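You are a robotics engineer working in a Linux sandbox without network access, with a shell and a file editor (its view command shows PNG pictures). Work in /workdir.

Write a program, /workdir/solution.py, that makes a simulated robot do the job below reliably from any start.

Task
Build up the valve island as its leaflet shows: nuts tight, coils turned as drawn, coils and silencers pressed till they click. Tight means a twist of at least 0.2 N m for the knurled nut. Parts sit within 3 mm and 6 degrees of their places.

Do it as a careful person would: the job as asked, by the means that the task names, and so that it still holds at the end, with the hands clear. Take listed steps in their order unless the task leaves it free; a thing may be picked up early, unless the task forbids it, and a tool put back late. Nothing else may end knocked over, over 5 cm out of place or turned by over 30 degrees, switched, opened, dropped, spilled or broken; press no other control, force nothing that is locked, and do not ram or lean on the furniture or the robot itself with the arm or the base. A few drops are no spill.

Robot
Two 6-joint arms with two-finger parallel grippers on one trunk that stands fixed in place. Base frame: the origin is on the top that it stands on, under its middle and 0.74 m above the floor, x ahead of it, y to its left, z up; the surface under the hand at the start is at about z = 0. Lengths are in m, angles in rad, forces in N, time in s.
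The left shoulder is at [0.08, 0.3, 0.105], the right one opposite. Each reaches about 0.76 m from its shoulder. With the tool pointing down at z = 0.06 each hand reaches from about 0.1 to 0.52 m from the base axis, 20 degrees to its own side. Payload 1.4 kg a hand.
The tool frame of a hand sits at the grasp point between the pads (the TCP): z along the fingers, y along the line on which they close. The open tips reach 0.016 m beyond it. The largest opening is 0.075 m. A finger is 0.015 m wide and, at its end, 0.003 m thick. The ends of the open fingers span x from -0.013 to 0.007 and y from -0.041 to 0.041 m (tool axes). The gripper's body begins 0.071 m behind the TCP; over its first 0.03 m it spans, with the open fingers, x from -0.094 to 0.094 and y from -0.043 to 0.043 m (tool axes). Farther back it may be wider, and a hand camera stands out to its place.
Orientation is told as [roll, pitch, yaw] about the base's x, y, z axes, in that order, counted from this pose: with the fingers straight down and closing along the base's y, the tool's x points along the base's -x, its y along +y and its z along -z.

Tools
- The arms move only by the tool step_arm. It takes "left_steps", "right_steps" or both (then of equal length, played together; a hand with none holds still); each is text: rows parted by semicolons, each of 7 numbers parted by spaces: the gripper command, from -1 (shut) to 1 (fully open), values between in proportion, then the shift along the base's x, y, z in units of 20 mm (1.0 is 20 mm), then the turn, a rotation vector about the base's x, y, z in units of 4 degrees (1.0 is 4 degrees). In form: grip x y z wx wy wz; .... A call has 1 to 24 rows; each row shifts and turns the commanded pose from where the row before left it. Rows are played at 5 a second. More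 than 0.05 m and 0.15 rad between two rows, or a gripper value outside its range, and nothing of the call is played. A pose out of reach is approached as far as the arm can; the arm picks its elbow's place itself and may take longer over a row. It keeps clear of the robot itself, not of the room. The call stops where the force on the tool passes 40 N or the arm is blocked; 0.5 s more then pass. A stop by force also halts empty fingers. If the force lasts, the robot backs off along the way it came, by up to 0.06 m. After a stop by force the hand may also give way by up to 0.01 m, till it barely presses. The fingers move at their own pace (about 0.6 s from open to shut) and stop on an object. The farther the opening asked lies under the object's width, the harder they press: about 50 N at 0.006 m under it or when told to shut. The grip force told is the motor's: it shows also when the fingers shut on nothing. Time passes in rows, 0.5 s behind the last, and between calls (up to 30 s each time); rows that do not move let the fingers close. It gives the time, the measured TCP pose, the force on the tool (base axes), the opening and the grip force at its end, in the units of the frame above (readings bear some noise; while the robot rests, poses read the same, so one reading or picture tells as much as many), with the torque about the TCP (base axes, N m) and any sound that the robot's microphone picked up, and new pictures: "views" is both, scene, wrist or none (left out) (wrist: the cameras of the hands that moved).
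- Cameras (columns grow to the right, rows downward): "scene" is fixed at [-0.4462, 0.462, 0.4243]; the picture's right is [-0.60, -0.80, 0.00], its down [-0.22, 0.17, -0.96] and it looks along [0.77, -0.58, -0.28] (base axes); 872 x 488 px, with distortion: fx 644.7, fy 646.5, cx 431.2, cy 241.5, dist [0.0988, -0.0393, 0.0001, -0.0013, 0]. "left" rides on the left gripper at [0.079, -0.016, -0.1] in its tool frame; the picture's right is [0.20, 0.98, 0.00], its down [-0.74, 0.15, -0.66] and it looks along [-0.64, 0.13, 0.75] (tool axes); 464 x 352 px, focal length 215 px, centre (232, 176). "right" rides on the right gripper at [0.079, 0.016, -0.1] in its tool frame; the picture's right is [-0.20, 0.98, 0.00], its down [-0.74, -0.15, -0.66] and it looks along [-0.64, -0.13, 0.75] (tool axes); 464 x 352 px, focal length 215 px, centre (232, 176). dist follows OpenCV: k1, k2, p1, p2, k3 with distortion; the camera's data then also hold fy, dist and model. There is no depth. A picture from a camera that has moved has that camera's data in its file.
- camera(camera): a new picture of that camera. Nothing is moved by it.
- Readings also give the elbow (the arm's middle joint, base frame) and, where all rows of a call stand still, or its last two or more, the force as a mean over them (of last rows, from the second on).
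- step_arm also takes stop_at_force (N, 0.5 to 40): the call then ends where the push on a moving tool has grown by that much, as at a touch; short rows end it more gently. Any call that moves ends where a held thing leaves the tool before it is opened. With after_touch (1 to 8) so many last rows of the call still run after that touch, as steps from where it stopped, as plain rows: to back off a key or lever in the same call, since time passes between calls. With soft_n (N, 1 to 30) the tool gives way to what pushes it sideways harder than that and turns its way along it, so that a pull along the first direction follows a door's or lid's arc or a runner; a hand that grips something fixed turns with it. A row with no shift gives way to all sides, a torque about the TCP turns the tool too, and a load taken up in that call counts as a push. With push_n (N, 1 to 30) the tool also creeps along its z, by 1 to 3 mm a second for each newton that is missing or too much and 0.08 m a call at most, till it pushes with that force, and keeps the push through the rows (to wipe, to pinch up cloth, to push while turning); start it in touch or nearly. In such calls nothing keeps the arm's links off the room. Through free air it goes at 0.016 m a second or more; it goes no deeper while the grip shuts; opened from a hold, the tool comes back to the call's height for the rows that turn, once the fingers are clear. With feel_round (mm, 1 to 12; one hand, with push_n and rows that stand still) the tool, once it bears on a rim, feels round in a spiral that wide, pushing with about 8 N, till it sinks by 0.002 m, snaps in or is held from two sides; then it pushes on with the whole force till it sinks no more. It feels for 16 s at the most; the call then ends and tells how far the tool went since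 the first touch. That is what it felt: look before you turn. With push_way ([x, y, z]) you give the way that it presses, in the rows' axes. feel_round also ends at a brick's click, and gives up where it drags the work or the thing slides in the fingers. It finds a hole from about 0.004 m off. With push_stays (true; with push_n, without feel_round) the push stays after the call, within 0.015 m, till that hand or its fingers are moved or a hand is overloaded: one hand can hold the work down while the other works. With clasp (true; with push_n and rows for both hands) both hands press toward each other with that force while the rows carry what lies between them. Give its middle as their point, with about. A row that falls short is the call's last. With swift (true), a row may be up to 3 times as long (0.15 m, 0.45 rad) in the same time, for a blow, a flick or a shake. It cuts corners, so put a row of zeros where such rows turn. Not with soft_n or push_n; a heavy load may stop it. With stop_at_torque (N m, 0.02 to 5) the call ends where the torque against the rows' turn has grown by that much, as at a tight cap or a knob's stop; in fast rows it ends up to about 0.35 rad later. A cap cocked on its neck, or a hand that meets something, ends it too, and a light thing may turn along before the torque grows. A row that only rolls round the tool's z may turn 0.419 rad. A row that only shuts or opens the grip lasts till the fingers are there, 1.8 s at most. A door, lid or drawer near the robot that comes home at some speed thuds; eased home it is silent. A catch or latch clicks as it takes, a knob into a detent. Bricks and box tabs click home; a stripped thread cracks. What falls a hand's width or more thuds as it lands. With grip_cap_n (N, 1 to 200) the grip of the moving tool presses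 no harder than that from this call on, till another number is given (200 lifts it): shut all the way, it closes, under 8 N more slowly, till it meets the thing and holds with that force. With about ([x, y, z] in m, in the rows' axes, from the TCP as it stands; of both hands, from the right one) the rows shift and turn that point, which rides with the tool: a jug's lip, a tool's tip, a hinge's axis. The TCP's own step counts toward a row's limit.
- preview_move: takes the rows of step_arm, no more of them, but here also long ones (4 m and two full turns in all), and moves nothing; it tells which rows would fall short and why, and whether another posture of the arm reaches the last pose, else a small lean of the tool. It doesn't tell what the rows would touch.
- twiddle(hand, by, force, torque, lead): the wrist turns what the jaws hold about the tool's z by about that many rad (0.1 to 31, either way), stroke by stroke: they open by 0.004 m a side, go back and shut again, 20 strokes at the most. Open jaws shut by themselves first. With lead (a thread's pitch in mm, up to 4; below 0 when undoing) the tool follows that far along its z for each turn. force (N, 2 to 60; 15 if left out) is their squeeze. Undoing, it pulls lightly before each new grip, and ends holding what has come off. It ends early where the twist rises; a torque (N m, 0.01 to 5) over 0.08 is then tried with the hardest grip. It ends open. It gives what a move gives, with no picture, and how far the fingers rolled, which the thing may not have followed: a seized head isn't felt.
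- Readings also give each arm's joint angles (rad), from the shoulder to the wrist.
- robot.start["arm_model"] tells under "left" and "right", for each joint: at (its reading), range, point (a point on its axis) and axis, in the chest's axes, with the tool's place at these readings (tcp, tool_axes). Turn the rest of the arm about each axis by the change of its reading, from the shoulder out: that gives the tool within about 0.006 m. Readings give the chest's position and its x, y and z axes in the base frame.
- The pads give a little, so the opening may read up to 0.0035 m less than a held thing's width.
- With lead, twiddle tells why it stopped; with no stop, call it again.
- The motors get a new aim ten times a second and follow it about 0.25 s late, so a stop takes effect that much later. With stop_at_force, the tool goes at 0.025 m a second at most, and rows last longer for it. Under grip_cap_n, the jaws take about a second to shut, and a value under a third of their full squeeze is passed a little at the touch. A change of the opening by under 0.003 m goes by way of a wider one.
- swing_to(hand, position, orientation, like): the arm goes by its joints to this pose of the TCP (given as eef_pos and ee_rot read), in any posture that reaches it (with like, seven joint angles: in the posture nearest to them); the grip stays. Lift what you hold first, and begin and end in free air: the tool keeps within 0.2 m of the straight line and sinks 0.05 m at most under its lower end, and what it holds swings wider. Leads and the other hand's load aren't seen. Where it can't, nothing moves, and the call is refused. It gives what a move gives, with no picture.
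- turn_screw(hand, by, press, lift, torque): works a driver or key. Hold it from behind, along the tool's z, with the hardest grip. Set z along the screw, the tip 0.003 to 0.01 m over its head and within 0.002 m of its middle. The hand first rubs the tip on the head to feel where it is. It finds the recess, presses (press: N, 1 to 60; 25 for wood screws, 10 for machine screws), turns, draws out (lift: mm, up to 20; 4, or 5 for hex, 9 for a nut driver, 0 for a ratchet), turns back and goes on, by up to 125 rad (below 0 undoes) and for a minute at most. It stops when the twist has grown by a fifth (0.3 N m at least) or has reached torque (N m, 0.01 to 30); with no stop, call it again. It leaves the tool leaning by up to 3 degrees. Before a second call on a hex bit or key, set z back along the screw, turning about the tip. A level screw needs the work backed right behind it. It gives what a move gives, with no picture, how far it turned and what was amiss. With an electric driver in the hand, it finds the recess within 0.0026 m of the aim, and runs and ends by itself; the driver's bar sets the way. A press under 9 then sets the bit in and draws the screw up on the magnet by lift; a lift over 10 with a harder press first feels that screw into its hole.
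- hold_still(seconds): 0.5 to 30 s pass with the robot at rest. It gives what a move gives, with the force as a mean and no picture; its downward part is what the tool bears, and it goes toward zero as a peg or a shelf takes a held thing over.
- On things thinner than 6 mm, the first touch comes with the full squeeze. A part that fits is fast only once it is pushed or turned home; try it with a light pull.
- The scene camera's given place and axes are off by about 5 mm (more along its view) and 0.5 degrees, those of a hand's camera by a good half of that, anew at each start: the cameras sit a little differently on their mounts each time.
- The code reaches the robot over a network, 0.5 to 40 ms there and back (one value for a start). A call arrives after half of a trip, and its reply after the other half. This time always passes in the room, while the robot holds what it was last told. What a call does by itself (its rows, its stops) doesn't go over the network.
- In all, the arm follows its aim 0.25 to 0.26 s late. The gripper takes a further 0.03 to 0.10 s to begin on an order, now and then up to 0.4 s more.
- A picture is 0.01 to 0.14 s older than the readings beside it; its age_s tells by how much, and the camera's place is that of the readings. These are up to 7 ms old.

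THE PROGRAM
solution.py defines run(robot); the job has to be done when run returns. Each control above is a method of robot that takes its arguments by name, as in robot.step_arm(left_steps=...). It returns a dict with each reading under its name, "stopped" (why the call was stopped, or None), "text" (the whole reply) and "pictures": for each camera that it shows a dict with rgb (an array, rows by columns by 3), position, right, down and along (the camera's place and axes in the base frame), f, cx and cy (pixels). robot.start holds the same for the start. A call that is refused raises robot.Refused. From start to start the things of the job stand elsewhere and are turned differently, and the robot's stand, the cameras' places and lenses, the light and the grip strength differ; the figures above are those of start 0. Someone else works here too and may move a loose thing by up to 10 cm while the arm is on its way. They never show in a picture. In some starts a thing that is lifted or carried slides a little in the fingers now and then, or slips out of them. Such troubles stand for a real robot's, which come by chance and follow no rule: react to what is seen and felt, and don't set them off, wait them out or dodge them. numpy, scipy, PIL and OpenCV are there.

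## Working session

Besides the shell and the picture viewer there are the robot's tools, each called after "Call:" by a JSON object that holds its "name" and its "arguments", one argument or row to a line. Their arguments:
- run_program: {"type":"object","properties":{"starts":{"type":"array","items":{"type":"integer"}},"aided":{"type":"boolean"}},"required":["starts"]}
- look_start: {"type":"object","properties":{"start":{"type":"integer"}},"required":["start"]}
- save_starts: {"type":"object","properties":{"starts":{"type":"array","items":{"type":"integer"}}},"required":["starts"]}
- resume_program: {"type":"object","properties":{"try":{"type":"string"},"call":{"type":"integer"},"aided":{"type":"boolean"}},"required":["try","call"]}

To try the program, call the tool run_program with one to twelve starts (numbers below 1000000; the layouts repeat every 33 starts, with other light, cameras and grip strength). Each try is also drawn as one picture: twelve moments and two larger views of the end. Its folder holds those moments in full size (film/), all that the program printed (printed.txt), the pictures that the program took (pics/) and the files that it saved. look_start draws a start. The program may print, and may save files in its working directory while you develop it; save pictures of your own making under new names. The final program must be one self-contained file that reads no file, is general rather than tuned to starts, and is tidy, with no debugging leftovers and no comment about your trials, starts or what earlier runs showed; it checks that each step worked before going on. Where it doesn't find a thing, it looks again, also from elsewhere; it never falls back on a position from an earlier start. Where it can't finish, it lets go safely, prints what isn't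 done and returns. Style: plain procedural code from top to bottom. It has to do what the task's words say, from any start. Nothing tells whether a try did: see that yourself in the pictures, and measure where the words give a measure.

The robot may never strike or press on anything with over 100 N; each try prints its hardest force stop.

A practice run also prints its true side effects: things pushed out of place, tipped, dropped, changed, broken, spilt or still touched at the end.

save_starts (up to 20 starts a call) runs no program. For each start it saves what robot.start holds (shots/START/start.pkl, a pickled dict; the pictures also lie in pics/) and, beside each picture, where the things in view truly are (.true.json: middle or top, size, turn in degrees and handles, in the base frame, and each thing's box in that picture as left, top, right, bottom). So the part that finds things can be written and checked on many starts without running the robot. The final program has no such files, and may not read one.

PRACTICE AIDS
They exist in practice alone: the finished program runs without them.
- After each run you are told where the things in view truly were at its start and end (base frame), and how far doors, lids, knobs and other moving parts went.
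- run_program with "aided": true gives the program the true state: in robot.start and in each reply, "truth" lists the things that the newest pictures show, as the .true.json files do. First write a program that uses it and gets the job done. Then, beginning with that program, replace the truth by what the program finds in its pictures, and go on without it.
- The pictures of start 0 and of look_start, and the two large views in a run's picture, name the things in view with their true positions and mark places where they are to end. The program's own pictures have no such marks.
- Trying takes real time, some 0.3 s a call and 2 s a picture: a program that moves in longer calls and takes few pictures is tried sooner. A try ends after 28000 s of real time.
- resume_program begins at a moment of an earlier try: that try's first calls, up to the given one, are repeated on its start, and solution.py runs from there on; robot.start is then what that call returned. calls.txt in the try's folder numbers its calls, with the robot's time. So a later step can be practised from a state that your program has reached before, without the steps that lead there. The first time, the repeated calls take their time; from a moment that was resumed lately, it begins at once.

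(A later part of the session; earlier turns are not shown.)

```bash
cd /workdir; cat src/80_handle.py
```

```text
# ---------------------------------------------------------------- picking up and setting down

def among_things(part):
    """The part's model, with the things round it as further solids that can hide its edges."""
    model, place = SHAPES[part["kind"]], np.r_[middle(part["kind"]), 1]
    planes = [E @ inv(T) @ part["pose"] for T, other in things([part]) for E in other["planes"]]
    return dict(model, planes=model["planes"] + [E for E in planes if (E @ place).max() < 0.12])


def see_again(view, part):
    """Corrects a loose part's pose from a close view; tells whether it lies about where it was thought to."""
    kind, camera, model = part["kind"], camera_pose(view), among_things(part)
    flat, ray = settled(kind, part["pose"]), place_of(part) - camera[:3, 3]
    expected, rock = (part["pose"], 3.0) if flat is None else (flat, 0.5)
    lever = twists(expected, shift(*place_of(part)))
    covariance = lever @ spread(8, 8, 3, rock, rock, 10) @ lever.T
    starts = [(shift(*(by * ray)), (4, 3, 2, 2)) for by in (0, -0.03, 0.03)]
    starts += [(shift(x, y), (7, 5, 3, 2, 2)) for x in (-0.006, 0, 0.006) for y in (-0.006, 0, 0.006)]
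    found = max((fit(view["image"], view["mask"], model, inv(camera) @ start @ part["pose"], covariance, reaches,
                     inv(camera) @ expected) for start, reaches in starts), key=lambda f: f["score"])
    log('  again', kind, mm(delta(part['pose'], camera @ found['pose'])), 'dz', (camera @ found['pose'] - expected)[2, 3] * 1e3, 'score', found['score'], 'seen', found['seen']); show('again', view, found)  # DEV
    if found["score"] < 0.55 or found["count"] < 25:
        return False
    part["pose"] = moved(part["pose"], delta(part["pose"], camera @ found["pose"]) * telling(kind))
    return True


def holds(hand, width):
    return -0.005 < ARMS[hand]["width"] - width < 0.003


def fit_held(view):
    """Finds how the held part sits in the fingers, also if it has slid; tells whether it is seen there."""
    arm = ARMS[view["hand"]]
    part, into = arm["held"], inv(arm["mount"])
    lever = twists(part["gripped"], inv(PINCH))
    roll = 1.5 if part["kind"] == "silencer" else 0.5

    def fit_from(start, expected, slack):
        covariance = lever @ spread(slack, 0.5, slack, roll, 2 * slack, 0.5) @ lever.T
        return fit(view["image"], view["mask"], SHAPES[part["kind"]], into @ start, covariance, (6, 4, 3, 2, 2),
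                   into @ expected)

    found = fit_from(part["in_hand"], part["gripped"], 1.0)
    if found["score"] < 0.8:
        starts = [inv(PINCH) @ frame(ry(a), (x, 0, z)) @ PINCH @ part["gripped"]
                  for a in (-0.25, 0, 0.25) for x in (-0.005, 0, 0.005) for z in (-0.009, -0.004, 0, 0.004)]
        slid = max((fit_from(start, start, 4.0) for start in starts), key=lambda f: f["score"])
        if slid["score"] > max(0.5, found["score"] + 0.12):
            found, part["gripped"] = slid, arm["mount"] @ slid["pose"]
            log('  SLID')  # DEV
    log('  held', mm(delta(inv(arm['mount'] @ found['pose']), inv(part['in_hand']))), found['score'], found['count']); view['fit'] = found  # DEV
    part["in_hand"] = arm["mount"] @ found["pose"]
    return found["score"] > 0.4


def let_go(hand, state):
    """Opens the fingers; what they held is then in this state."""
    part, ARMS[hand]["held"] = ARMS[hand]["held"], None
    part.update(state=state, pose=hand_pose(hand) @ part["in_hand"])
    grip(hand, part["grasp"]["opening"])


def still_held(hand):
    """Tells whether a part is in the fingers; if it has slipped out, its place is unknown."""
    if ARMS[hand]["held"] and ARMS[hand]["width"] < 0.003:
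        log('  SLIPPED', hand_pose(hand)[:3, 3] * 1e3)  # DEV
        let_go(hand, "lost")
    return ARMS[hand]["held"] is not None


def rise(hand, T, near, hover):
    """Lifts the hand from wherever it is over T, first straight up."""
    here = hand_pose(hand)
    low = shift(z=max(0.0, T[2, 3] + near - here[2, 3])) @ here
    high = above(hand, low, max(0.0, T[2, 3] + hover - low[2, 3]))
    for goal, stride in ((low, 0.008), (high, 0.02)):
        if not np.isnan(goal).any() and glide(hand, goal, stride):
            come_to_rest(hand)


def fly_over(hand, T, height):
    goal = above(hand, T, height)
    return leeway(hand, goal) > 0 and park(OTHER[hand]) and travel(hand, posture(hand, goal))


def push(hand, force, count, **options):
    """Presses straight down with this force for so many rows."""
    play(hand, [ARMS[hand]["aim"]] * count, push_n=force, push_way=[0, 0, -1], **options)
    ARMS[hand]["aim"] = ARMS[hand]["read"]


def pick(hand, part, grasp):
    """Picks a part up, looking again on the way down; tells whether the hand has it."""
    arm, (near, hover) = ARMS[hand], heights(part["kind"], part["pose"])
    arm["grip"], T = grasp["opening"], part["pose"] @ grasp["pose"]
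    if not fly_over(hand, T, hover):
        return False
    for height in (near, 0.0, 0.0, None):
        if not see_again(look(hand), part):
            part["state"] = "lost"
            break
        T = part["pose"] @ grasp["pose"]
        off = delta(hand_pose(hand), T)
        if norm(off[:3]) < (0.0045 if height is None else 0.0018):
            grip(hand, 0.0, grip_cap_n=200)
            if holds(hand, grasp["width"]):
                in_hand = moved(np.eye(4), off * (1, 0, 1, 0, 1, 0)) @ inv(grasp["pose"])
                part.update(state="held", grasp=grasp, in_hand=in_hand, gripped=in_hand)
                arm["held"] = part
            else:
                grip(hand, grasp["opening"])
            break
        if norm(off[:3]) < 0.01:
            come_to_rest(hand)
        if height is None or leeway(hand, T) < 0 or clearance(grasp_room(hand, part, grasp), posture(hand, T)) < 0:
            break
        if not glide(hand, shift(z=height) @ T, 0.008, stop_at_force=18):
            break
    rise(hand, T, near, hover)
    return still_held(hand)


def set_down(hand, pose, lying):
    """Lowers the held part onto the table at this pose, after which it lies so; tells whether that worked."""
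    part = ARMS[hand]["held"]
    near, hover = heights(part["kind"], pose)
    pose = shift(z=lowest(part["kind"], lying) - lowest(part["kind"], pose)) @ pose
    arrived = fly_over(hand, pose @ inv(part["in_hand"]), hover)
    if not still_held(hand) or not arrived:
        return False
    fit_held(look(hand))
    T = pose @ inv(part["in_hand"])
    if glide(hand, shift(z=near) @ T, 0.01) and glide(hand, shift(z=0.002) @ T, 0.005, stop_at_force=14):
        push(hand, 4, 6)
    log('  down', mm(delta(T, hand_pose(hand))), ARMS[hand]['force'])  # DEV
    if still_held(hand) and hand_pose(hand)[2, 3] < T[2, 3] + 0.012:
        let_go(hand, "loose")
        part["pose"] = lying
    rise(hand, T, near, hover)
    still_held(hand)
    return part["state"] == "loose"


# ---------------------------------------------------------------- fitting parts to the island

THREAD_START, LEAD = 0.0074, 0.000195
MOST_LAG = np.array([0.005, 0.005, 0.005, 0.03, 0.03, 0.03])


def shifted_piece(piece, by):
    if piece[0] == "box":
        return "box", piece[1] + by, piece[2] + by
    return (piece[0], *np.add(piece[1:], (*by, by[2], 0, 0) if piece[0] != "ring" else (*by, 0)))


def island_shape(but=None):
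    """The manifold with the parts that are on it."""
    return shape(*SHAPES["manifold"]["pieces"],
                 *[shifted_piece(piece, part["seat"][:3, 3]) for part in WORLD["parts"]
                   if part["state"] == "placed" and part is not but for piece in SHAPES[part["kind"]]["pieces"]])


def fit_island(view, seat, mask, but=None):
    """The manifold's pose in the camera's frame, from its edges and those of the parts on it."""
    model, lever = island_shape(but), twists(np.eye(4), seat)
    expected = inv(camera_pose(view)) @ WORLD["manifold"]
    covariance = lever @ spread(1.5, 1.5, 1.0, 0.4, 0.4, 0.4) @ lever.T
    found = max((fit(view["image"], mask, model, expected @ shift(x, y), covariance, (5, 3, 2, 2), expected)
                 for x, y in ((0, 0), (0.003, 0), (-0.003, 0), (0, 0.003), (0, -0.003))), key=lambda f: f["score"])
    log('  island', mm(delta(expected @ seat, found['pose'] @ seat)), found['score'], found['count']); show('island', view, found, view.get('fit'))  # DEV
    return found["pose"] if found["score"] > 0.5 and found["count"] > 50 else expected


def sight_seat(hand, seat):
    """Where the hand's camera sees the seat, and with it how the part is held; None if the part isn't seen."""
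    arm, part, view = ARMS[hand], ARMS[hand]["held"], look(hand)
    if not fit_held(view):
        return None
    figure = paint(np.zeros(SIZE, np.uint8), SHAPES[part["kind"]]["solids"], inv(arm["mount"]) @ part["in_hand"])
    return camera_pose(view) @ fit_island(view, seat, view["mask"] | grown(figure, 3)) @ seat


def line_up(hand, seat, gaps):
    """Steers the held part by eye down through these gaps over its stud, pin or hole.

    Gives the pose that the hand must be sent to for the seat and the way still to go; None if the part is gone.
    """
    arm, part = ARMS[hand], ARMS[hand]["held"]
    goal, lag = sight_seat(hand, seat), np.zeros(6)
    for gap in gaps if goal is not None else ():
        T = goal @ inv(part["in_hand"])
        over = shift(z=ENTRY[part["kind"]] + gap) @ T
        glide(hand, moved(over, lag), 0.01)
        seen = sight_seat(hand, seat) if still_held(hand) else None
        if seen is None:
            break
        lag = (lag + 0.5 * delta(hand_pose(hand), over)).clip(-MOST_LAG, MOST_LAG)
        goal = moved(goal, 0.6 * delta(goal, seen))
        off = delta(seen, hand_pose(hand) @ part["in_hand"]) * telling(part["kind"])
        log('  error', mm(off), 'lag', mm(lag))  # DEV
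        if gap == gaps[-1] or gap < 0.004 and norm(off[:2]) < 0.0008 and norm(off[3:]) < 0.025:
            return moved(goal @ inv(part["in_hand"]), lag), off[2]
    return None


def learn_from_stall(hand, seat):
    """A part that stands on the rim has a known height, which tells how far from the camera it is held."""
    arm, part, seen = ARMS[hand], ARMS[hand]["held"], sight_seat(hand, seat)
    if seen is not None:
        into, ray = inv(seen) @ hand_pose(hand), (part["in_hand"] - arm["mount"])[:3, 3]
        step = ray * (ENTRY[part["kind"]] - 0.0005 - (into @ part["in_hand"])[2, 3]) / (into[2, :3] @ ray)
        log('  STALL', mm(delta(seen, hand_pose(hand) @ part['in_hand'])), step * 1e3)  # DEV
        if norm(step) < 0.006:
            part["in_hand"] = part["gripped"] = shift(*step) @ part["in_hand"]


def lower_in(hand, kind, T, way, feel):
    """Lowers the lined-up part onto its seat and presses it home; tells whether it got there."""
    rests_at = THREAD_START if kind == "nut" else 0.0
    WORLD["heard"], home = "", hand_pose(hand)[2, 3] - way + rests_at
    on_rim = max(0.0025, (ENTRY[kind] - rests_at) / 2)

    def short():
        return hand_pose(hand)[2, 3] - home

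    glide(hand, shift(z=rests_at) @ T, 0.002, stop_at_force=12)
    log('  lowered', short() * 1e3, WORLD['heard'])  # DEV
    if feel and short() > on_rim and still_held(hand):
        push(hand, 12, 4, feel_round=3)
        log('  FELT', mm(delta(T, hand_pose(hand))), WORLD['heard'])  # DEV
        glide(hand, shift(z=-max(0.0, short())) @ hand_pose(hand), 0.002, stop_at_force=12)
    if short() > on_rim or not still_held(hand):
        return False
    push(hand, {"valve": 8, "nut": 4}.get(kind, 18), 6)
    log('  pushed', short() * 1e3, WORLD['heard'], ARMS[hand]['force'])  # DEV
    return short() < 0.0025 if kind in ("valve", "nut") else "snap" in WORLD["heard"]


def put_on(hand, pose, seat):
    """Carries the held part to its seat and sets it in at this pose; tells whether that worked."""
    part, turned = ARMS[hand]["held"], inv(WORLD["manifold"]) @ pose
    (near, hover), T = heights(part["kind"], pose), pose @ inv(part["in_hand"])
    arrived = fly_over(hand, T, hover)
    if not still_held(hand) or not arrived:
        return False
    for attempt in range(4):
        lined_up = line_up(hand, turned, (0.008, 0.003, 0.0024, 0.002, 0.0016))
        if not lined_up:
            break
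        if lower_in(hand, part["kind"], *lined_up, feel=attempt == 2):
            let_go(hand, "placed")
            part.update(seat=seat, pose=WORLD["manifold"] @ seat)
        if not still_held(hand):
            break
        learn_from_stall(hand, turned)
        rise(hand, T, near - 0.002, near + 0.002)
        if not still_held(hand):
            break
    rise(hand, T, near, hover)
    still_held(hand)
    return part["state"] == "placed"


def off_seat(view, part, height=0.0):
    """How far a placed part is seen to be from its seat, or None if it is not seen there."""
    kind, camera = part["kind"], camera_pose(view)
    own = grown(paint(np.zeros(SIZE, np.uint8), SHAPES[kind]["solids"], inv(camera) @ part["pose"] @ shift(z=height)), 5)
    island, mask = fit_island(view, part["seat"], view["mask"] | own, part), np.zeros(SIZE, np.uint8)
    for other in WORLD["parts"]:
        if other["state"] == "placed" and other["seat"][2, 3] >= part["seat"][2, 3] and other is not part:
            if norm(place_of(other) - camera[:3, 3]) < norm(place_of(part) - camera[:3, 3]):
                paint(mask, SHAPES[other["kind"]]["solids"], island @ other["seat"])
    X = island @ part["seat"]
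    view["seat height"] = (camera @ X)[2, 3]
    found = max((fit(view["image"], view["mask"] | grown(mask, 2), SHAPES[kind], X @ shift(z=z),
                     spread(0.3, 0.3, 3, 1, 1, 0.01 if kind in ROUND else 4), (4, 3, 2, 2))
                 for z in (0, 0.003, 0.006, 0.009, 0.012)), key=lambda f: f["score"])
    log('  OFF SEAT', kind, mm(delta(X, found['pose'])), found['score'], found['count']); show('seat', view, found)  # DEV
    return delta(X, found["pose"]) if found["score"] > 0.45 else None


def sits(off):
    return off is not None and norm(off[:3]) < 0.002 and norm(off[3:]) < np.radians(4.5)


# ---------------------------------------------------------------- tightening a nut

STROKE_OPENING = 0.036


def best_stroke(part):
    """The hand, the grasp and the span of turns (high to low) with which a nut on its stud is best turned."""
    options = []
    for hand, lean in itertools.product(SIDE, (0, -0.15, 0.15, -0.3, -0.45)):
        grasp = frame(ry(lean), (0, 0, 0.012 + 0.006 * abs(lean))) @ PINCH
        space, (x, y, _) = room(hand, STROKE_OPENING, [part], 0.0, PARKED), part["pose"][:3, 3] - BASES[hand]

        def free(a):
            T = part["pose"] @ frame(rz(a)) @ grasp
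            return (leeway(hand, np.array([T, shift(z=0.01) @ T])).min() > 0.06
                    and clearance(space, posture(hand, shift(z=0.003) @ T)) > 0.005)

        turns = np.arctan2(y, x) - yaw_of(part["pose"]) + np.linspace(1.65, -1.65, 34)
        for span in (list(run) for ok, run in itertools.groupby(turns, free) if ok):
            if len(span) > 4:
                entry = max(span, key=lambda a: elbow_room(space, part["pose"] @ frame(rz(a), (0, 0, 0.015)) @ grasp,
                                                           0.008, 0.035) - 0.001 * abs(a - np.mean(span)))
                options.append((len(span) * (1 - 1.5 * abs(lean)), hand, grasp, span[0], span[-1], entry))
    return max(options, key=lambda option: option[0])[1:] if options else None


def tighten(part):
    """Runs a nut down its stud stroke by stroke and twists it tight; tells whether it is down and tight."""
    stroke = best_stroke(part)
    if stroke is None:
        return False
    hand, grasp, first, last, entry = stroke
    arm, axis = ARMS[hand], part["pose"]
    log('  strokes', hand, first, last, entry, np.degrees(tilt_of(grasp)))  # DEV

    def angle():
        return entry + yaw_of(inv(axis @ frame(rz(entry))) @ hand_pose(hand) @ inv(grasp))

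    def turn(to, step, lead=0.0, **options):
        start = angle()
        turns = np.linspace(start, to, int(abs(to - start) / step) + 2)[1:]
        return play(hand, [as_read(hand, axis @ frame(rz(a), (0, 0, max(0.0, height + (a - start) * lead))) @ grasp)
                           for a in turns], **options)

    arm["grip"], T = 0.045, axis @ frame(rz(entry)) @ grasp
    if not fly_over(hand, T, 0.05):
        return False
    glide(hand, shift(z=0.025) @ T)
    come_to_rest(hand)
    view = look(hand)
    off, tight = off_seat(view, part, THREAD_START), False
    axis = shift(z=view["seat height"] - axis[2, 3]) @ axis
    T = axis @ frame(rz(entry)) @ grasp
    if off is not None:
        arm["grip"], height = STROKE_OPENING, np.clip(off[2], 0.0, THREAD_START)
        glide(hand, shift(z=height) @ T, 0.005, stop_at_force=25)
        for _ in range(int(55 / (first - last)) + 2):
            if not turn(first, 0.14, stop_at_torque=0.6):
                break
            grip(hand, 0.0, grip_cap_n=30)
            if not holds(hand, 0.026):
                break
            snug = not turn(last, 0.14, LEAD, stop_at_torque=0.2) or arm["torque"][2] > 0.16
            height = max(0.0, height - (first - angle()) * LEAD)
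            log('  stroke', snug, height * 1e3, angle(), arm['torque'], arm['force'])  # DEV
            if snug:
                grip(hand, STROKE_OPENING)
                turn(min(first, entry + 0.2), 0.14)
                grip(hand, 0.0, grip_cap_n=45)
                turn(angle() - 0.4, 0.05)
                tight = arm["torque"][2] > 0.32
                log('  TWIST', arm['torque'], arm['force'], arm['width'])  # DEV
            grip(hand, STROKE_OPENING)
            if tight:
                break
        grip(hand, STROKE_OPENING, grip_cap_n=200)
        turn(entry, 0.14)
    glide(hand, shift(z=0.025) @ T, 0.008)
    part["off"] = off_seat(look(hand), part)
    rise(hand, T, 0.025, 0.05)
    return tight and sits(part["off"])
```

```bash
cd /workdir/dev; ls; cat build.py devhooks.py inject.py ed.py ev.sh sh.sh
```

```text
build.py
c1.py
c2.py
c3.py
c4.py
c5.py
c6.py
c7.py
c8.pkl
c8.py
c9.py
c9b.py
devhooks.py
drops019.pkl
dv.py
ed.py
edge.py
ev.sh
exp10.py
exp11.py
exp2.py
exp3.py
exp4.py
exp5.py
exp6.py
exp7.py
exp8.py
exp9.py
expbase.py
head0.py
inject.py
kin.py
mont.py
off.py
sh.sh
sol.py
t1.pkl
t1.py
t10.py
t11.py
t12.py
t13.py
t14.py
t15.py
t16.pkl
t16.py
t17.py
t18.py
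t19.py
t2.py
t20.py
t21.py
t22.py
t23.py
t24.py
t25.py
t26.py
t3.py
t4.py
t5.py
t6.py
t7.py
t8.py
t9.py
t_kin.py
v0000_island.jpg
import sys,glob,re
# usage: build.py [final] [extra files...]
final='final' in sys.argv[1:]
s=''.join(open(f).read() for f in sorted(glob.glob('/workdir/src/*.py'))+[a for a in sys.argv[1:] if a!='final'])
if final:
    s=''.join(l for l in s.splitlines(True) if not l.rstrip().endswith('# DEV'))
    s=re.sub(r',\n +}\n','}\n',s).rstrip()+'\n'
else:
    s+='\n'+open('/workdir/dev/devhooks.py').read()
    open('/workdir/dev/sol.py','w').write(s)
open('/workdir/solution.py','w').write(s)
import pickle as _pk, time as _time, traceback as _tb
np.set_printoptions(precision=2, suppress=True, linewidth=200)
_LOG = []
_TXT = []
_N = [0]
def log(*a):
    _TXT.append('[%d] ' % _N[0] + ' '.join(('%.4g' % x if isinstance(x, (float, np.floating)) else str(x)) for x in a))
def mm(d):
    return np.r_[np.array(d[:3]) * 1e3, np.degrees(d[3:])].round(1)
def show(name, view, *fits, k=2):
    im = cv2.resize(np.ascontiguousarray(view['rgb'][:, :, ::-1]), None, fx=k, fy=k, interpolation=cv2.INTER_CUBIC)
    for f in fits:
        if f and 'uv' in f:
            for p, g in zip(f['uv'], f['met']):
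                cv2.circle(im, tuple(((p + 0.5) * k - 0.5).round().astype(int)), 1, (0, 255, 0) if g else (255, 0, 255), -1)
    cv2.imwrite('v%04d_%s.jpg' % (_N[0], name), im)
class _Spy:
    def __init__(s, r):
        s._r = r; s.start = r.start; s.Refused = r.Refused; s.truth = r.start.get('truth')
    def __getattr__(s, n):
        def f(**kw):
            _N[0] += 1
            r = getattr(s._r, n)(**kw)
            s.truth = r.get('truth', s.truth)
            _LOG.append((_N[0], n, kw, {k: v for k, v in r.items() if k != 'pictures'}))
            extra = {k: v for k, v in r.items() if not (k.startswith(('left_', 'right_', 'chest', 'left joints', 'right joints', 'stopped in')) or k in ('text', 'clock', 'pictures', 'truth', 'taken', 'stops so far')) and v is not None}
            if extra: log('   <' + n + '>', extra)
            return r
        return f
def _strip(x):
    if isinstance(x, dict): return {k: _strip(v) for k, v in x.items() if k not in ('robot', 'image', 'tone', 'light', 'table', 'mask', 'rgb', 'colours', 'fit')}
    if isinstance(x, list): return [_strip(v) for v in x]
    return x
_SNAP = {}
def snap():
    _SNAP[_N[0]] = _pk.dumps((_strip(ARMS), _strip({k: v for k, v in WORLD.items() if k != 'views'})))
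_run = run
def run(robot):
    t = _time.time()
    try:
        _run(_Spy(robot))
    except Exception:
        log(_tb.format_exc()); print(_tb.format_exc()[-700:])
    log('real s', _time.time() - t, 'cpu', _time.process_time())
    open('log.txt', 'w').write('\n'.join(_TXT) + '\n')
    _pk.dump((robot.start, _LOG, _strip(ARMS), _strip(WORLD), _SNAP), open('log.pkl', 'wb'))


# development only: lets a carried part go, to exercise the recovery
_DROP = {"left": 99, "chance": 1.0, "island": 1.0}
_play, _pick = play, pick
def pick(hand, part, grasp):
    part.pop("doom", None)
    ok = _pick(hand, part, grasp)
    rng = _DROP.setdefault("rng", np.random.default_rng(int(abs(ARMS["left"]["offsets"][3]) * 1e9)))
    if ok and _DROP["left"] > 0 and rng.uniform() < _DROP["chance"] and part["kind"] in _DROP.get("kinds", part["kind"]):
        u = rng.uniform()
        part["doom"] = ("way", rng.uniform()) if rng.uniform() > _DROP["island"] else ("end", rng.integers(1, 5)) if u < 0.6 else ("seat", rng.integers(0, 2))
    return ok
def play(hand, aims, **options):
    arm = ARMS[hand]; part = arm["held"]
    if not part or not part.get("doom") or options:
        return _play(hand, aims, **options)
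    mode, x = part["doom"]
    if mode == "seat" and (len(aims) > 4 or x > 0):
        part["doom"] = (mode, x - (len(aims) <= 4))
        return _play(hand, aims)
    k = int(x * len(aims)) if mode == "way" else max(0, len(aims) - x - 1) if mode == "end" else 0
    part["doom"] = None; _DROP["left"] -= 1
    if k > 12:
        _play(hand, aims[:k - 12]); aims = aims[k - 12:]; k = 12
    aims = (list(aims) + [aims[-1]] * 3)[:k + 3]
    steps, end = rows(hand, [arm["aim"]] + aims + [aims[-1]] * 4, 0.0)
    R = [r.split() for r in steps[hand + "_steps"].split(";")]
    for r in R[k:k + 3]: r[0] = "%.2f" % (2 * (arm["width"] + 0.009) / OPEN - 1)
    note(WORLD["robot"].step_arm(**{hand + "_steps": "; ".join(" ".join(r) for r in R)}))
    arm["aim"] = end
    log('  NOTE INJECTED', part["kind"], mode, x, arm["width"])
    return False
import sys
def sub(f,a,b,n=1):
    p='/workdir/src/'+f;s=open(p).read()
    assert s.count(a)>=1,(f,a)
    assert n!=1 or s.count(a)==1,(f,a,s.count(a))
    open(p,'w').write(s.replace(a,b))
def func(f,name,new):
    import re
    p='/workdir/src/'+f;s=open(p).read()
    m=re.search(r'^def %s\(.*?(?=\n\n\n|\Z)'%name,s,re.S|re.M);assert m,name
    t=s[:m.start()]+new.strip('\n')+s[m.end():] if new.strip() else s[:m.start()]+s[m.end()+3:]
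    open(p,'w').write(t if t.endswith('\n') else t+'\n')
#!/bin/bash
# events of runs
for r in "$@"; do echo "== $r"; grep -E "FAILED|STALL|CHECK False|SLI|FELT|NO ROUTE|<step_arm>|Error|real s|FOUND|LOST|NOTE" $r/log.txt | grep -v "heard': 'snap'}" | grep -v 'torque grew' | awk '/FOUND/{n++; if(n<=12 && (c==""||c==$1)){c=$1; next}} {print}' | cut -c1-170 | tail -${N:-14}; done
#!/bin/bash
# sh.sh run from to : log lines of these calls, shortened
awk -v a=$2 -v b=$3 '{n=substr($1,2)+0} n>=a&&n<=b' /workdir/runs/$1/log.txt | grep -v "<preview" | sed -E "s/the commanded pose.*//; s/stopped in row/row/; s/\{'stopped': //; s/ +/ /g; s/\[ /[/g; s/'//g; s/push_way: \[0, 0, -1\]//" | cut -c1-${W:-175}
```

```bash
cd /workdir/dev; cat off.py expbase.py t26.py t23.py t21.py exp11.py t19.py
```

```text
import pickle,sys
import sol
from sol import *
import dv
def views(run):
    st,lg,V=dv.load(run)
    class R: start=st
    begin(R);W=[]
    for v in V:
        note(v['r']);W.append(look(v['h'],v))
    for h in SIDE: calibrate_mount(h,[w for w in W if w['hand']==h and w['width']>0.07][:8])
    for w in W: w['mask']=gripper_mask(w['hand'],w['width'])
    s=[t for t in st['truth'] if t['name']=='silencer stand'][0]['centre']
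    return st,W,shift(s[0]-0.075,s[1]-0.225,0.032)
import glob
def runviews(run):
    st,L,A,W,S=pickle.load(open(f'/workdir/runs/{run}/log.pkl','rb'))
    ARMS.update(A);WORLD.update(W)
    for h in SIDE: ARMS[h].setdefault('base',BASES[h])
    files=sorted((f for f in glob.glob(f'/workdir/runs/{run}/pics/*.png') if '/000_' not in f),key=lambda f:int(f.split('/')[-1].split('_')[0]));V={};note(st)
    for n,name,kw,r in L:
        if 'left_eef_pos' in r: note(r)
        if name=='camera':
            f=files.pop(0)
            if kw['camera'] in SIDE: V[n]=look(kw['camera'],{'rgb':cv2.imread(f)[:,:,::-1]});V[n]['truth']=r.get('truth')
    return st,V

class Lazy(dict):
    def __getitem__(s,n):
        r,h,f,t=dict.__getitem__(s,n);note(r)
        v=look(h,{'rgb':cv2.imread(f)[:,:,::-1]});v['truth']=t
        return v
    def items(s): return ((n,s[n]) for n in s)
    def truth(s,n): return dict.__getitem__(s,n)[3]
def runviews(run):
    st,L,A,W,S=pickle.load(open(f'/workdir/runs/{run}/log.pkl','rb'))
    ARMS.update(A);WORLD.update(W)
    files=sorted((f for f in glob.glob(f'/workdir/runs/{run}/pics/*.png') if '/000_' not in f),key=lambda f:int(f.split('/')[-1].split('_')[0]));V=Lazy();last=st
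    for n,name,kw,r in L:
        if 'left_eef_pos' in r: last=r
        if name=='camera':
            f=files.pop(0)
            if kw['camera'] in SIDE: V[n]=(last,kw['camera'],f,r.get('truth'))
    return st,V
def cal_views(h,P,n,rng):
    out=[];space=room(h)
    for _ in range(20000):
        R=rz(rng.uniform(-np.pi,np.pi))@rx(rng.normal(0,0.15))@ry(rng.normal(0,0.2))
        uv=np.array([rng.uniform(190,270),rng.uniform(70,120)])
        ray=R@MOUNTS[h][:3,:3]@np.append((uv-CENTRE)/FOCAL,1);ray/=norm(ray)
        T=frame(R,P-ray*rng.uniform(.16,.26)-R@MOUNTS[h][:3,3]);q=reach(h,T,.08)
        if q is None or T[2,3]<.11 or T[0,3]>0.36 or clearance(space,q)<0.03: continue
        out.append(q)
        if len(out)==n: break
    return sorted(out,key=lambda q:q[5])
def truth_pose(t):
    k=t['name'].split()[-1]
    return frame(rz(np.radians(t['yaw']+90)),t['centre'][:2]+[0])@shift(-0.008 if k=='coil' else 0)
def park(h): return travel(h,np.array([SIDE[h]*0.9,0.1,1.35,1.4,0,0]))
def setup(robot,hands):
    begin(robot)
    tr=robot.start['truth']
    st=[t for t in tr if t['name']=='silencer stand'][0]['centre']
    M0=WORLD['M0']=WORLD['manifold']=shift(st[0]-0.075,st[1]-0.225,0.032)
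    rng=np.random.default_rng(0)
    for h in hands:
        V=[look(h,robot.start['pictures'][h])]
        park(OTHER[h])
        for q in cal_views(h,M0[:3,3],8,rng):
            travel(h,q,0.03);V.append(look(h))
        calibrate_mount(h,V)
        for v in V:
            f=find_manifold(v)
            if f: add_sighting(v,f)
    calibrate()
    log('M',mm(delta(M0,WORLD['manifold'])),[np.degrees(a['offsets']) for a in ARMS.values()],np.round([s['misfit'] for s in WORLD['sightings']],1))
    for t in tr:
        k=t['name'].split()[-1]
        if k in SHAPES: WORLD['parts'].append(dict(kind=k,colour=t['name'].split()[0],pose=WORLD['manifold']@inv(M0)@truth_pose(t),state='loose'))
def cover(view,but=(),held=True):
    C=inv(camera_pose(view));m=np.zeros(SIZE,np.uint8);arm=ARMS[view['hand']]
    for p in WORLD['parts']:
        if p['state']=='placed' and not any(p is b for b in but): paint(m,SHAPES[p['kind']]['solids'],C@p['pose'])
    if held and arm['held']: paint(m,SHAPES[arm['held']['kind']]['solids'],inv(arm['mount'])@arm['held']['in_hand'])
    return grown(m,3)|view['mask']
def pick(h,part,G,width):
    k=part['kind'];yaw=0.01 if k in('nut','silencer') else 5
    travel(h,reach(h,shift(z=0.06)@part['pose']@G))
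    for z in (0.03,0):
        v=look(h);C=camera_pose(v)
        f=fit(v['image'],v['mask'],SHAPES[k],inv(C)@part['pose'],spread(10,10,1,.4,.4,yaw),(10,8,5,3,2,2))
        d=delta(part['pose'],C@f['pose']);log('part',k,mm(d),f['score'],f['seen']);show('pick',v,f)
        part['pose']=moved(part['pose'],d*[1,1,0,0,0,1])
        ARMS[h]['grip']=width
        glide(h,shift(z=z)@part['pose']@G)
    grip(h,0)
    part['in_hand']=inv(hand_pose(h))@part['pose'];part['state']='held';ARMS[h]['held']=part
    log('in hand by kin',mm(delta(inv(G),part['in_hand'])))
    part['in_hand'][1,3]=0
    inhand(h,look(h),G)
    glide(h,shift(z=0.06)@part['pose']@G)
    inhand(h,look(h),G)
def inhand(h,v,G):
    arm=ARMS[h];part=arm['held'];k=part['kind']
    f=fit(v['image'],v['mask'],SHAPES[k],inv(arm['mount'])@part['in_hand'],spread(2,1,2,.5,3,.01 if k in('nut','silencer') else .5),(6,4,3,2,2))
    part['in_hand']=arm['mount']@f['pose']
    log('in hand',mm(delta(inv(G),part['in_hand'])),f['score'],f['seen'],'sd',mm(np.sqrt(np.diag(np.linalg.inv(f['information']+np.eye(6))))))
    return f
def observe(h,G,goal,name):
    v=look(h);f=inhand(h,v,G);C=camera_pose(v);M=WORLD['manifold']
    m=fit(v['image'],cover(v),SHAPES['manifold'],inv(C)@M,spread(1.5,1.5,1.5,.5,.5,.5),(5,3,2,2))
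    rel=inv(m['pose'])@f['pose']
    log(name,'manifold vs kin',mm(delta(M,C@m['pose'])),m['score'],m['count'],'PART vs goal',mm(delta(goal,rel)));show(name,v,f,m)
    return rel
def align(h,G,goal,n=5):
    M=WORLD['manifold'];arm=ARMS[h]
    for i in range(n):
        rel=observe(h,G,goal,'align');d=delta(goal,rel)
        if norm(d[:2])<0.0004 and norm(d[3:])<0.01 or i==n-1: break
        K=arm['held']['in_hand']
        play(h,[arm['aim']@K@moved(np.eye(4),-d*(1 if i==0 else .7))@inv(K)])
def tr(robot,name):
    log('TRUTH',[(t['name'],(np.array(t['centre'])-WORLD['M0'][:3,3]).round(3).tolist(),t['yaw'],t['tilt'],t['foot_top_z']) for t in robot.truth if t['name'].endswith(name) and abs(t['centre'][0]-WORLD['M0'][0,3])<.07 and abs(t['centre'][1]-WORLD['M0'][1,3])<.13])
def near(kind,x,y): return min((p for p in WORLD['parts'] if p['kind']==kind and p['state']=='loose'),key=lambda p:norm(p['pose'][:2,3]-(x,y)))
def restore(robot,run,n):
    import pickle
    A,W=pickle.loads(pickle.load(open(f'/workdir/runs/{run}/log.pkl','rb'))[4][n])
    ARMS.update(A);WORLD.update(W);WORLD['robot']=robot;WORLD['views']=[]
    for a in ARMS.values():
        if a['held']: a['held']=[p for p in WORLD['parts'] if p['state']=='held'][0]
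    if 'left_eef_pos' in robot.start: note(robot.start)
from off import *
import sys,time
np.set_printoptions(precision=2,suppress=True,linewidth=200)
def prep(s,extra=()):
    ARMS.update(s['A']);WORLD.update(s['W']);WORLD['parts']=list(s['W']['parts'])+list(extra);V=[]
    for r in s['views']:
        ARMS[r['hand']].update(joints=r['joints'],width=r['width']);v=look(r['hand'],r);v['mask']=r['mask'];V.append(v)
    return V,WORLD['parts'][s['j']]
def tile(V,part,pose,c,txt):
    ims=[]
    for v in V[:4]:
        C=camera_pose(v);uv=pixels(apply(inv(C),c))
        im=cv2.resize(cv2.getRectSubPix(v['rgb'][:,:,::-1].copy(),(100,100),tuple(map(float,uv))),None,fx=2,fy=2,interpolation=cv2.INTER_CUBIC)
        X=inv(C)@pose
        for p in pixels(apply(X,outline(among_things(dict(part,pose=pose)),inv(X)[:3,3],.002)[0])):
            q=((p-uv+50)*2-.5).round().astype(int)
            if 0<=q.min() and q.max()<200: im[q[1],q[0]]=(0,255,0)
        ims.append(im)
    return cv2.putText(np.hstack(ims),txt,(5,15),0,.6,(0,255,0),2)
if __name__=='__main__':
  D=pickle.load(open(sys.argv[1],'rb'));extra={}
  for i in range(int(sys.argv[2]),min(len(D),int(sys.argv[3]))):
    s=D[i];t=s['truth'];V,part=prep(s,extra.setdefault(s['run'],[]));c=place_of(part)
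    if t is None: continue
    t0=time.time()
    for v in V: v['correction']=WORLD['manifold']@inv(camera_pose(v)@fit_island(v,inv(WORLD['manifold'])@shift(c[0],c[1],.05),v['mask']))
    F=hunt(part,V,c);f=F[0];pl=lambda f:apply(f['pose'],middle(part['kind']))
    rival=next((g for g in F if norm(pl(g)-pl(f))>.02),None);rel=(apply(inv(WORLD['manifold']),t['centre'])*1e3).round()
    print(i,s['kind'],rel,t['tilt'],'| err',((pl(f)-t['centre'])*1e3).round(),'tilt %.0f merit %.2f score %.2f n %d clue %.2f rival %.2f t%.0f'%(np.degrees(tilt_of(f['pose'])),f['merit'],f['score'],f['count'],f['clue'],rival['merit'] if rival else 0,time.time()-t0),flush=True)
    if norm(pl(f)-t['centre'])<.015: extra[s['run']].append(dict(part,state='loose',pose=f['pose']))
    cv2.imwrite('/tmp/h%02d.png'%i,tile(V,part,f['pose'],pl(f),str(i)))
from off import *
import re,glob,sys
def samples(run):
    st,V=runviews(run);S=pickle.load(open(f'/workdir/runs/{run}/log.pkl','rb'))[4];out=[];ns=[];mode=''
    for l in open(f'/workdir/runs/{run}/log.txt'):
        if not l.startswith('['): continue
        n=int(l.split(']')[0][1:])
        if 'INJECTED' in l: mode=' '.join(l.split()[4:6])
        if ' DATA ' in l and n in V: ns.append(n)
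        if 'NOTE SAMPLE' in l:
            A,W=pickle.loads(S[n]);j=int(l.split()[-1]);part=W['parts'][j]
            T={tuple(t['centre']):t for k in ns for t in V[k]['truth'] if t['name'].endswith(part['kind']) and (part['kind']!='valve' or t['name'].startswith(part['colour']))}
            others=[place_of(p) for p in W['parts'] if p['state']=='loose' and p['kind']==part['kind']]+[np.array(o['truth']['centre']) for o in out if o['truth'] and o['kind']==part['kind']]
            T=[t for t in T.values() if all(norm(t['centre']-o)>.012 for o in others)]
            t=min(T,key=lambda t:norm(t['centre']-place_of(part)),default=None)
            out.append(dict(run=run,n=n,A=A,W=W,j=j,kind=part['kind'],mode=mode,truth=t,views=[{k:V[m][k] for k in('rgb','hand','joints','width','mask')} for m in sorted(set(ns))]));ns=[];mode='real'
    return out
if __name__=='__main__':
    D=[s for r in sorted(glob.glob('/workdir/runs/%s_*'%sys.argv[1])) for s in samples(r.split('/')[-1])]
    pickle.dump(D,open('drops%s.pkl'%sys.argv[1],'wb'))
    for i,s in enumerate(D):
        t=s['truth'];print(i,s['run'],s['kind'],s['mode'],len(s['views']),t and ((apply(inv(s['W']['manifold']),t['centre'])*1e3).round(),t['tilt']))
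from off import *
import time,sys
sol.berth=lambda *a:1.0
def load(run,n):
    A,W=pickle.loads(pickle.load(open(f'/workdir/runs/{run}/log.pkl','rb'))[4][n])
    ARMS.update(A);WORLD.update(W);WORLD['views']=[]
if __name__=='__main__':
  rng=np.random.default_rng(1)
  for kind,n,k in (('valve',173,2),('nut',433,5),('coil',626,8),('silencer',626,9)):
    if len(sys.argv)>1 and kind not in sys.argv: continue
    for r,lying in enumerate(RESTS[kind]):
        if r==0: continue
        for trial in range(4):
            load('018_start15',n);step=leaflet_steps()[k]
            part=[p for p in WORLD['parts'] if alike(p,step) and p['state']=='loose'][0]
            place=[T for T in stopovers(dict(part,pose=np.eye(4))) if T[0,3]<.45][rng.integers(100)][:2,3]
            part['pose']=frame(rz(rng.uniform(0,6.28)),(*place,0))@lying;out=[]
            for _ in range(5):
                t0=time.time();m=next_move([part],step['seat'])
                if m is None: out.append('NONE t%.0f'%(time.time()-t0));break
                ln=lambda P:np.degrees(np.arcsin(-(P@m['grasp']['pose'])[2,0]))
                out.append('%s c%.1f w%.0f %.0f>%.0f tip%.0f t%.0f'%(m['hand'][0],m['cost'],m['grasp']['width']*1e3,ln(m['start']),ln(m['goal']),np.degrees(norm(delta(m['goal'],m['rest'])[3:])),time.time()-t0))
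                part['pose']=m['rest']
                if m['last']: break
            print(kind,r,(place*1e3).round(),' | '.join(out),flush=True)


def run(robot):
    begin(robot)
    steps = leaflet_steps()
    WORLD["parts"] = [{"kind": step["kind"], "colour": step["colour"], "state": "lost", "pose": None}
                      for step in steps + [{"kind": "stand", "colour": "grey"}]]
    survey(); find_leaflet(); map_table(); take_stock(WORLD["views"], False)
    rng = np.random.default_rng(int(abs(ARMS["left"]["offsets"][4]) * 1e9))
    for i, step in enumerate(steps):
        _DROP["chance"] = CH(i, rng)
        if _DROP["chance"] is None: break
        for _ in range(4):
            move = next_move([p for p in WORLD["parts"] if alike(p, step) and p["state"] == "loose"], step["seat"])
            if move is None: break
            c = _DROP["chance"]; _DROP["chance"] = c * move["last"]
            carry_out(move, step["seat"]); _DROP["chance"] = c
            part = move["part"]
            if part["state"] == "lost" and norm((place_of(part) - WORLD["manifold"][:3, 3])[:2]) < 0.14 and place_of(part)[2] > 0.04:
                views = []
                for k in range(4):
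                    views += filter(None, [look_at(move["hand"], place_of(part) * (1, 1, 0) + (0, 0, 0.05), 0.2, [camera_pose(v) for v in views])])
                    log('DATA', k); 
                snap(); log('NOTE SAMPLE', part["kind"], WORLD["parts"].index(part) if 0 else [j for j, p in enumerate(WORLD["parts"]) if p is part][0])
                part["state"] = "gone"
            elif part["state"] == "lost": search(part)
            if part["state"] in ("gone", "placed"): break
import re,sys,glob
for f in sys.argv[1:]:
    print(f);cur=None
    for l in open(f+'/log.txt'):
        if 'strokes' in l:
            if cur: print(' '.join(cur))
            cur=[l.split()[0],l.split()[2]]
        elif cur is not None and re.search(r'play \w+ 2\d \{.stop_at_torque',l):
            z=re.search(r'lag \[([^\]]*)\]',l).group(1).split();cur.append(z[2]+('' if '0.2' in l.split('lag')[0] else '|'))
    print(' '.join(cur or []))
```

```bash
cd /workdir; for r in runs/019_start*; do echo == $r; grep -E "again|PICK FAILED" $r/log.txt | awk '{s=0; for(i=1;i<=NF;i++) if($i=="score") s=$(i+1); if ($0 ~ /PICK/ || s<0.66) print}' | cut -c1-150; done
```

```text
== runs/019_start10
[208]   again nut [ 2.  -0.  -2.   0.1  0.1 -0. ] dz -2.889 score 0.5755 seen 1
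[210]   again nut [ 0.7 -0.7 -0.7 -0.  -0.  -0. ] dz -3.589 score 0.6204 seen 1
[265]   again nut [-3.6  3.6 -1.5 -0.   0.  -0. ] dz -1.399 score 0.6098 seen 1
[386]   again silencer [ 1.4  2.1 -0.4  0.1 -0.1  0. ] dz -0.8131 score 0.625 seen 1
== runs/019_start11
[192]   PICK FAILED
[226]   again nut [ 1.4 -0.6 -0.7  0.   0.  -0. ] dz -4.706 score 0.6598 seen 1
== runs/019_start12
[231]   again nut [-2.8 -0.5  3.4 -0.  -0.1  0. ] dz -0.6143 score 0.5877 seen 1
[233]   again nut [-2.2  0.   1.3  0.  -0.1  0. ] dz 0.7023 score 0.6579 seen 1
[258]   PICK FAILED
[470]   again silencer [-0.5 -0.7  1.2 -0.1  0.1  0. ] dz 0.3811 score 0.6304 seen 1
== runs/019_start13
[268]   again nut [-0.9  0.8  1.7 -0.   0.1 -0. ] dz 0.1436 score 0.605 seen 1
[304]   again nut [ 1.  -0.4 -0.6  0.   0.1 -0. ] dz -0.3498 score 0.6058 seen 1
[345]   again coil [ 1.  -1.2 -1.   0.1  0.  -0.7] dz -1.265 score 0.482 seen 1
[347]   PICK FAILED
[479]   again silencer [-2.9 -5.6  0.1  0.   0.  -0. ] dz -0.05495 score 0.05495 seen 1
[481]   PICK FAILED
[547]   again silencer [-5.5 -4.8  2.5  0.   0.1  0. ] dz 2.468 score 0.6489 seen 1
== runs/019_start4
[307]   again silencer [-1.6  0.8  0.4  0.   0.1  0. ] dz -0.1134 score 0.05495 seen 1
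[309]   PICK FAILED
[323]   PICK FAILED
[333]   again silencer [ 0. -0. -0. -0.  0.  0.] dz -0.7785 score 0 seen 0
[335]   PICK FAILED
[347]   again silencer [ 0.  0. -0.  0. -0. -0.] dz -1.294 score 0 seen 0
[349]   PICK FAILED
[362]   again silencer [ 0.4 -7.4 -0.6 -2.7 -0.   0.2] dz 0.1801 score 0.4835 seen 1
[364]   PICK FAILED
[377]   PICK FAILED
[389]   again silencer [ 0. -0. -0.  0.  0. -0.] dz -1.286 score 0 seen 0
[391]   PICK FAILED
== runs/019_start5
[149]   again valve [-0.1  0.8 -1.3 -0.1 -0.2 -0.3] dz -0.1437 score 0.06931 seen 1
[151]   PICK FAILED
[225]   again nut [ 3.4 -0.4 -4.9  0.   0.2  0. ] dz -5.398 score 0.6559 seen 1
[227]   again nut [-3.7  0.3  5.3 -0.  -0.1 -0. ] dz -0.04839 score 0.6161 seen 1
[229]   again nut [-0.6  0.8  0.2 -0.   0.  -0. ] dz 0.2 score 0.5963 seen 1
[247]   again nut [ 2.1 -0.4 -0.7 -0.   0.  -0. ] dz -2.893 score 0.6489 seen 1
[340]   again silencer [-3.9  4.5  0.3 -0.  -0.  -7.4] dz -0.3759 score 0.5 seen 1
[342]   PICK FAILED
[380]   again silencer [-0.3  0.2 -0.3 -1.6  0.  -0.1] dz 0.1267 score 0.2366 seen 1
[382]   PICK FAILED
[396]   again silencer [-2.2  4.2 -0.1 -0.1 -0.   0. ] dz -0.1764 score 0.5233 seen 1
[398]   PICK FAILED
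```

```bash
cd /workdir; W=170 dev/sh.sh 019_start4 300 395 | grep -v "play" | head -50; echo; W=170 dev/sh.sh 019_start5 335 400 | grep -v play | head -40; echo;  W=170 dev/sh.sh 019_start13 338 350 | grep -v play;  W=170 dev/sh.sh 019_start11 183 193;  W=170 dev/sh.sh 019_start12 250 259
```

```text
[301] DATA 2
[303] DATA 3
[303] NOTE SAMPLE coil 6
[303] MOVE silencer left cost 4.345 last True from [399.68 21.52 21.42] to [292.69 22.72 20.51] w 0.034 lean -0.06848
[307] again silencer [-1.6 0.8 0.4 0. 0.1 0. ] dz -0.1134 score 0.05495 seen 1
[309] PICK FAILED
[313] FOUND yellow silencer [361.48 74.28 8.26] tilt 94.95 4.038 0.8734
[313] MOVE silencer left cost 13.26 last True from [361.48 74.28 8.26] to [292.69 22.72 20.51] w 0.028 lean -39.95
[315] again silencer [-0.6 -0.1 -2. 1. 0. -0.1] dz -1.054 score 0.8317 seen 1
[317] again silencer [0.5 0.1 1.8 0.5 -0. -0.1] dz -0.7277 score 0.7792 seen 1
[319] again silencer [-0.1 1.2 3.3 3.1 -0. -0.4] dz -1.116 score 0.8788 seen 1
[321] again silencer [0.4 -1.3 -1.1 -4.4 0.1 -0. ] dz -0.6438 score 0.9474 seen 1
[323] PICK FAILED
[327] FOUND yellow silencer [359.98 73.72 8.6 ] tilt 94.86 2.514 0.7324
[327] MOVE silencer left cost 13.74 last True from [359.98 73.72 8.6 ] to [292.69 22.72 20.51] w 0.028 lean -44.86
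[329] again silencer [-1.5 0.7 -0.2 1. -0.2 -0.1] dz -1.816 score 0.8269 seen 1
[331] again silencer [1.2 0.5 2.2 0.2 0. -0.1] dz -0.7785 score 0.8605 seen 1
[333] again silencer [0. -0. -0. -0. 0. 0.] dz -0.7785 score 0 seen 0
[335] PICK FAILED
[340] FOUND yellow silencer [359.61 71.8 8.91] tilt 94.87 2.519 0.7361
[340] MOVE silencer left cost 13.8 last True from [359.61 71.8 8.91] to [292.69 22.72 20.51] w 0.028 lean -44.87
[343] again silencer [-1.2 -0.4 1.8 -0.1 -0.1 0. ] dz -1.377 score 0.7885 seen 1
[345] again silencer [0.2 0.8 1.6 0.6 0. -0. ] dz -1.294 score 0.8511 seen 1
[347] again silencer [0. 0. -0. 0. -0. -0.] dz -1.294 score 0 seen 0
[349] PICK FAILED
[353] FOUND yellow silencer [357.77 75.53 8.68] tilt 94.88 1.61 0.7069
[359] MOVE silencer left cost 16.76 last False from [357.77 75.53 8.68] to [301.81 198.35 10.81] w 0.028 lean -4.876
[362] again silencer [0.4 -7.4 -0.6 -2.7 -0. 0.2] dz 0.1801 score 0.4835 seen 1
[364] PICK FAILED
[368] FOUND yellow silencer [361.2 73.04 8.14] tilt 94.98 3.185 0.7857
[368] MOVE silencer left cost 15.71 last True from [361.2 73.04 8.14] to [292.73 -165.28 20.51] w 0.028 lean -44.98
[371] again silencer [-0.5 -1.2 -0.2 0.6 0. -0.1] dz -1.202 score 0.7664 seen 1
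[373] again silencer [0.5 0.5 1.4 0.6 -0. -0.1] dz -0.8205 score 0.8793 seen 1
[375] again silencer [0. -0.4 1.2 0.9 0.1 -0.2] dz -0.8855 score 0.9167 seen 1
[377] PICK FAILED
[382] FOUND yellow silencer [360.25 71.96 8.68] tilt 94.88 3.019 0.7632
[382] MOVE silencer left cost 15.85 last True from [360.25 71.96 8.68] to [292.73 -165.28 20.51] w 0.028 lean -44.88
[385] again silencer [-0.8 -1.5 1.3 -4.4 -0.1 0.4] dz -1.124 score 0.7143 seen 1
[387] again silencer [-0. -0.4 1.3 -0.1 -0. 0.4] dz -1.286 score 0.8364 seen 1
[389] again silencer [0. -0. -0. 0. 0. -0.] dz -1.286 score 0 seen 0
[391] PICK FAILED
[395] FOUND yellow silencer [359.66 73.72 8.52] tilt 94.87 2.768 0.7717

[338] MOVE silencer right cost 4.235 last True from [189.85 -135.47 21.2 ] to [292.02 -27.41 20.51] w 0.034 lean 0.05765
[340] again silencer [-3.9 4.5 0.3 -0. -0. -7.4] dz -0.3759 score 0.5 seen 1
[342] PICK FAILED
[346] FOUND yellow silencer [185.12 -116.27 8.75] tilt 94.88 1.031 0.6857
[348] MOVE silencer right cost 4.266 last True from [372.69 -31.33 21.61] to [292.02 -27.41 20.51] w 0.034 lean 0.005725
[351] again silencer [2.2 0.5 -0.2 -0.1 0. 0. ] dz -0.4844 score 0.7386 seen 1
[353] again silencer [0.3 -0.2 0.4 -0. 0.1 0. ] dz -0.07204 score 0.8155 seen 1
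[355] again silencer [-0.5 -0.1 0.3 -0.1 0. -0. ] dz 0.2029 score 0.8824 seen 1
[360] NOTE INJECTED silencer end 2 0
[360] SLIPPED [292.23 -28.5 98.76]
[361] PUT FAILED
[363] DATA 0
[365] DATA 1
[367] DATA 2
[369] DATA 3
[369] NOTE SAMPLE silencer 9
[378] MOVE silencer right cost 12.18 last True from [185.12 -116.27 8.75] to [294.28 -215.4 20.51] w 0.028 lean 34.88
[380] again silencer [-0.3 0.2 -0.3 -1.6 0. -0.1] dz 0.1267 score 0.2366 seen 1
[382] PICK FAILED
[386] FOUND yellow silencer [193.75 -126.06 21.78] tilt 0.04739 1.968 0.7324
[394] MOVE silencer right cost 4.215 last True from [193.75 -126.06 21.78] to [294.28 -215.4 20.51] w 0.034 lean -0.02415
[396] again silencer [-2.2 4.2 -0.1 -0.1 -0. 0. ] dz -0.1764 score 0.5233 seen 1
[398] PICK FAILED

[338] DATA 1
[340] DATA 2
[343] DATA 3
[343] NOTE SAMPLE coil 8
[343] MOVE coil right cost 2.384 last True from [399.64 -140.96 12.62] to [321.01 -119.64 60.01] w 0.0458 lean -7.513
[345] again coil [1. -1.2 -1. 0.1 0. -0.7] dz -1.265 score 0.482 seen 1
[347] PICK FAILED
[183] play right 6 {} lag [-0.3 0.1 -0.2 0.3 0. -0.2] F [1. -0.4 0.2] T [0. 0.01 0.02] w 0.0437 0
[184] again nut [-6.9 2.9 -1.7 -0. 0.1 0. ] dz -1.477 score 0.7349 seen 1
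[185] play right 6 {stop_at_force: 18} lag [0.2 -0.2 1.9 0.2 -0. 0. ] F [-0.5 -0.5 0.9] T [-0.01 0. 0.03] w 0.0437 0.2
[186] again nut [-1.3 1.3 2.7 0. -0.1 -0. ] dz 1.173 score 0.8061 seen 1
[187] play right 3 {stop_at_force: 18} lag [0.2 -0.5 0.8 0.2 0.1 0. ] F [-0.7 -0.1 1.4] T [0.04 -0.01 -0.01] w 0.0437 0
[188] again nut [1.7 -0.6 -2.1 0. 0.2 0. ] dz -0.9202 score 0.6727 seen 1
[189] play right 1 {stop_at_force: 18} lag [-0.4 0.8 0.9 0.1 -0. 0.2] F [-0.6 0.4 0.4] T [0.01 0. 0.01] w 0.0437 0.1
[190] again nut [2.2 -0.3 -2.6 0.1 0.1 0. ] dz -3.516 score 0.6881 seen 1
[191] play right 3 {} lag [-0.2 -0.1 -1. 0. 0. -0. ] F [-0.9 0.8 -2. ] T [-0.04 0. 0. ] w 0.0437 0
[192] play right 3 {} lag [-0.1 -0.5 -0.9 -0. -0. -0.1] F [-1. 1.2 -1.3] T [-0.04 0.03 -0.01] w 0.0437 0
[192] PICK FAILED
[193] play right 1 {} lag [-0. -0.1 -0.3 0. -0.1 0.1] F [-0.3 -0.2 -0.2] T [-0.02 -0.01 0.01] w 0.0358 0
[250] again nut [5.2 0.4 0.2 -0. 0. -0. ] dz -0.6437 score 0.7407 seen 1
[251] play left 6 {stop_at_force: 18} lag [-0.4 -0.3 -0.3 -0. -0. 0.3] F [-0.4 -0.5 0. ] T [0. 0.01 -0.02] w 0.0441 0.1
[252] again nut [1.9 0.2 -0.5 -0.1 -0. -0. ] dz -1.155 score 0.7216 seen 1
[253] play left 4 {stop_at_force: 18} lag [-1.4 -1.2 3.2 -0.1 0.5 0.2] F [2.5 -1.5 7.2] T [-0.07 -0.07 0.03] w 0.0441 0.1
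[254] again nut [-5.8 -0.3 5.4 0.1 -0. -0. ] dz 4.255 score 0.7105 seen 1
[255] play left 1 {stop_at_force: 18} lag [2.7 -0.3 -1.3 -0.2 -0.4 0.3] F [1. 4.3 2.8] T [-0.07 -0.01 0. ] w 0.0441 0.1
[256] again nut [-1.4 0.1 0.6 -0. -0. 0. ] dz 4.838 score 0.8333 seen 1
[257] play left 4 {} lag [-2.4 -0.1 -2.3 0.2 0.1 -0.2] F [0.6 0. -1.4] T [-0.05 0. 0.02] w 0.0441 0.1
[258] play left 3 {} lag [-0.1 0.3 -0.8 0.3 0.1 -0. ] F [-0.3 1.1 -1.7] T [0.02 -0.02 0. ] w 0.0441 0.1
[258] PICK FAILED
```

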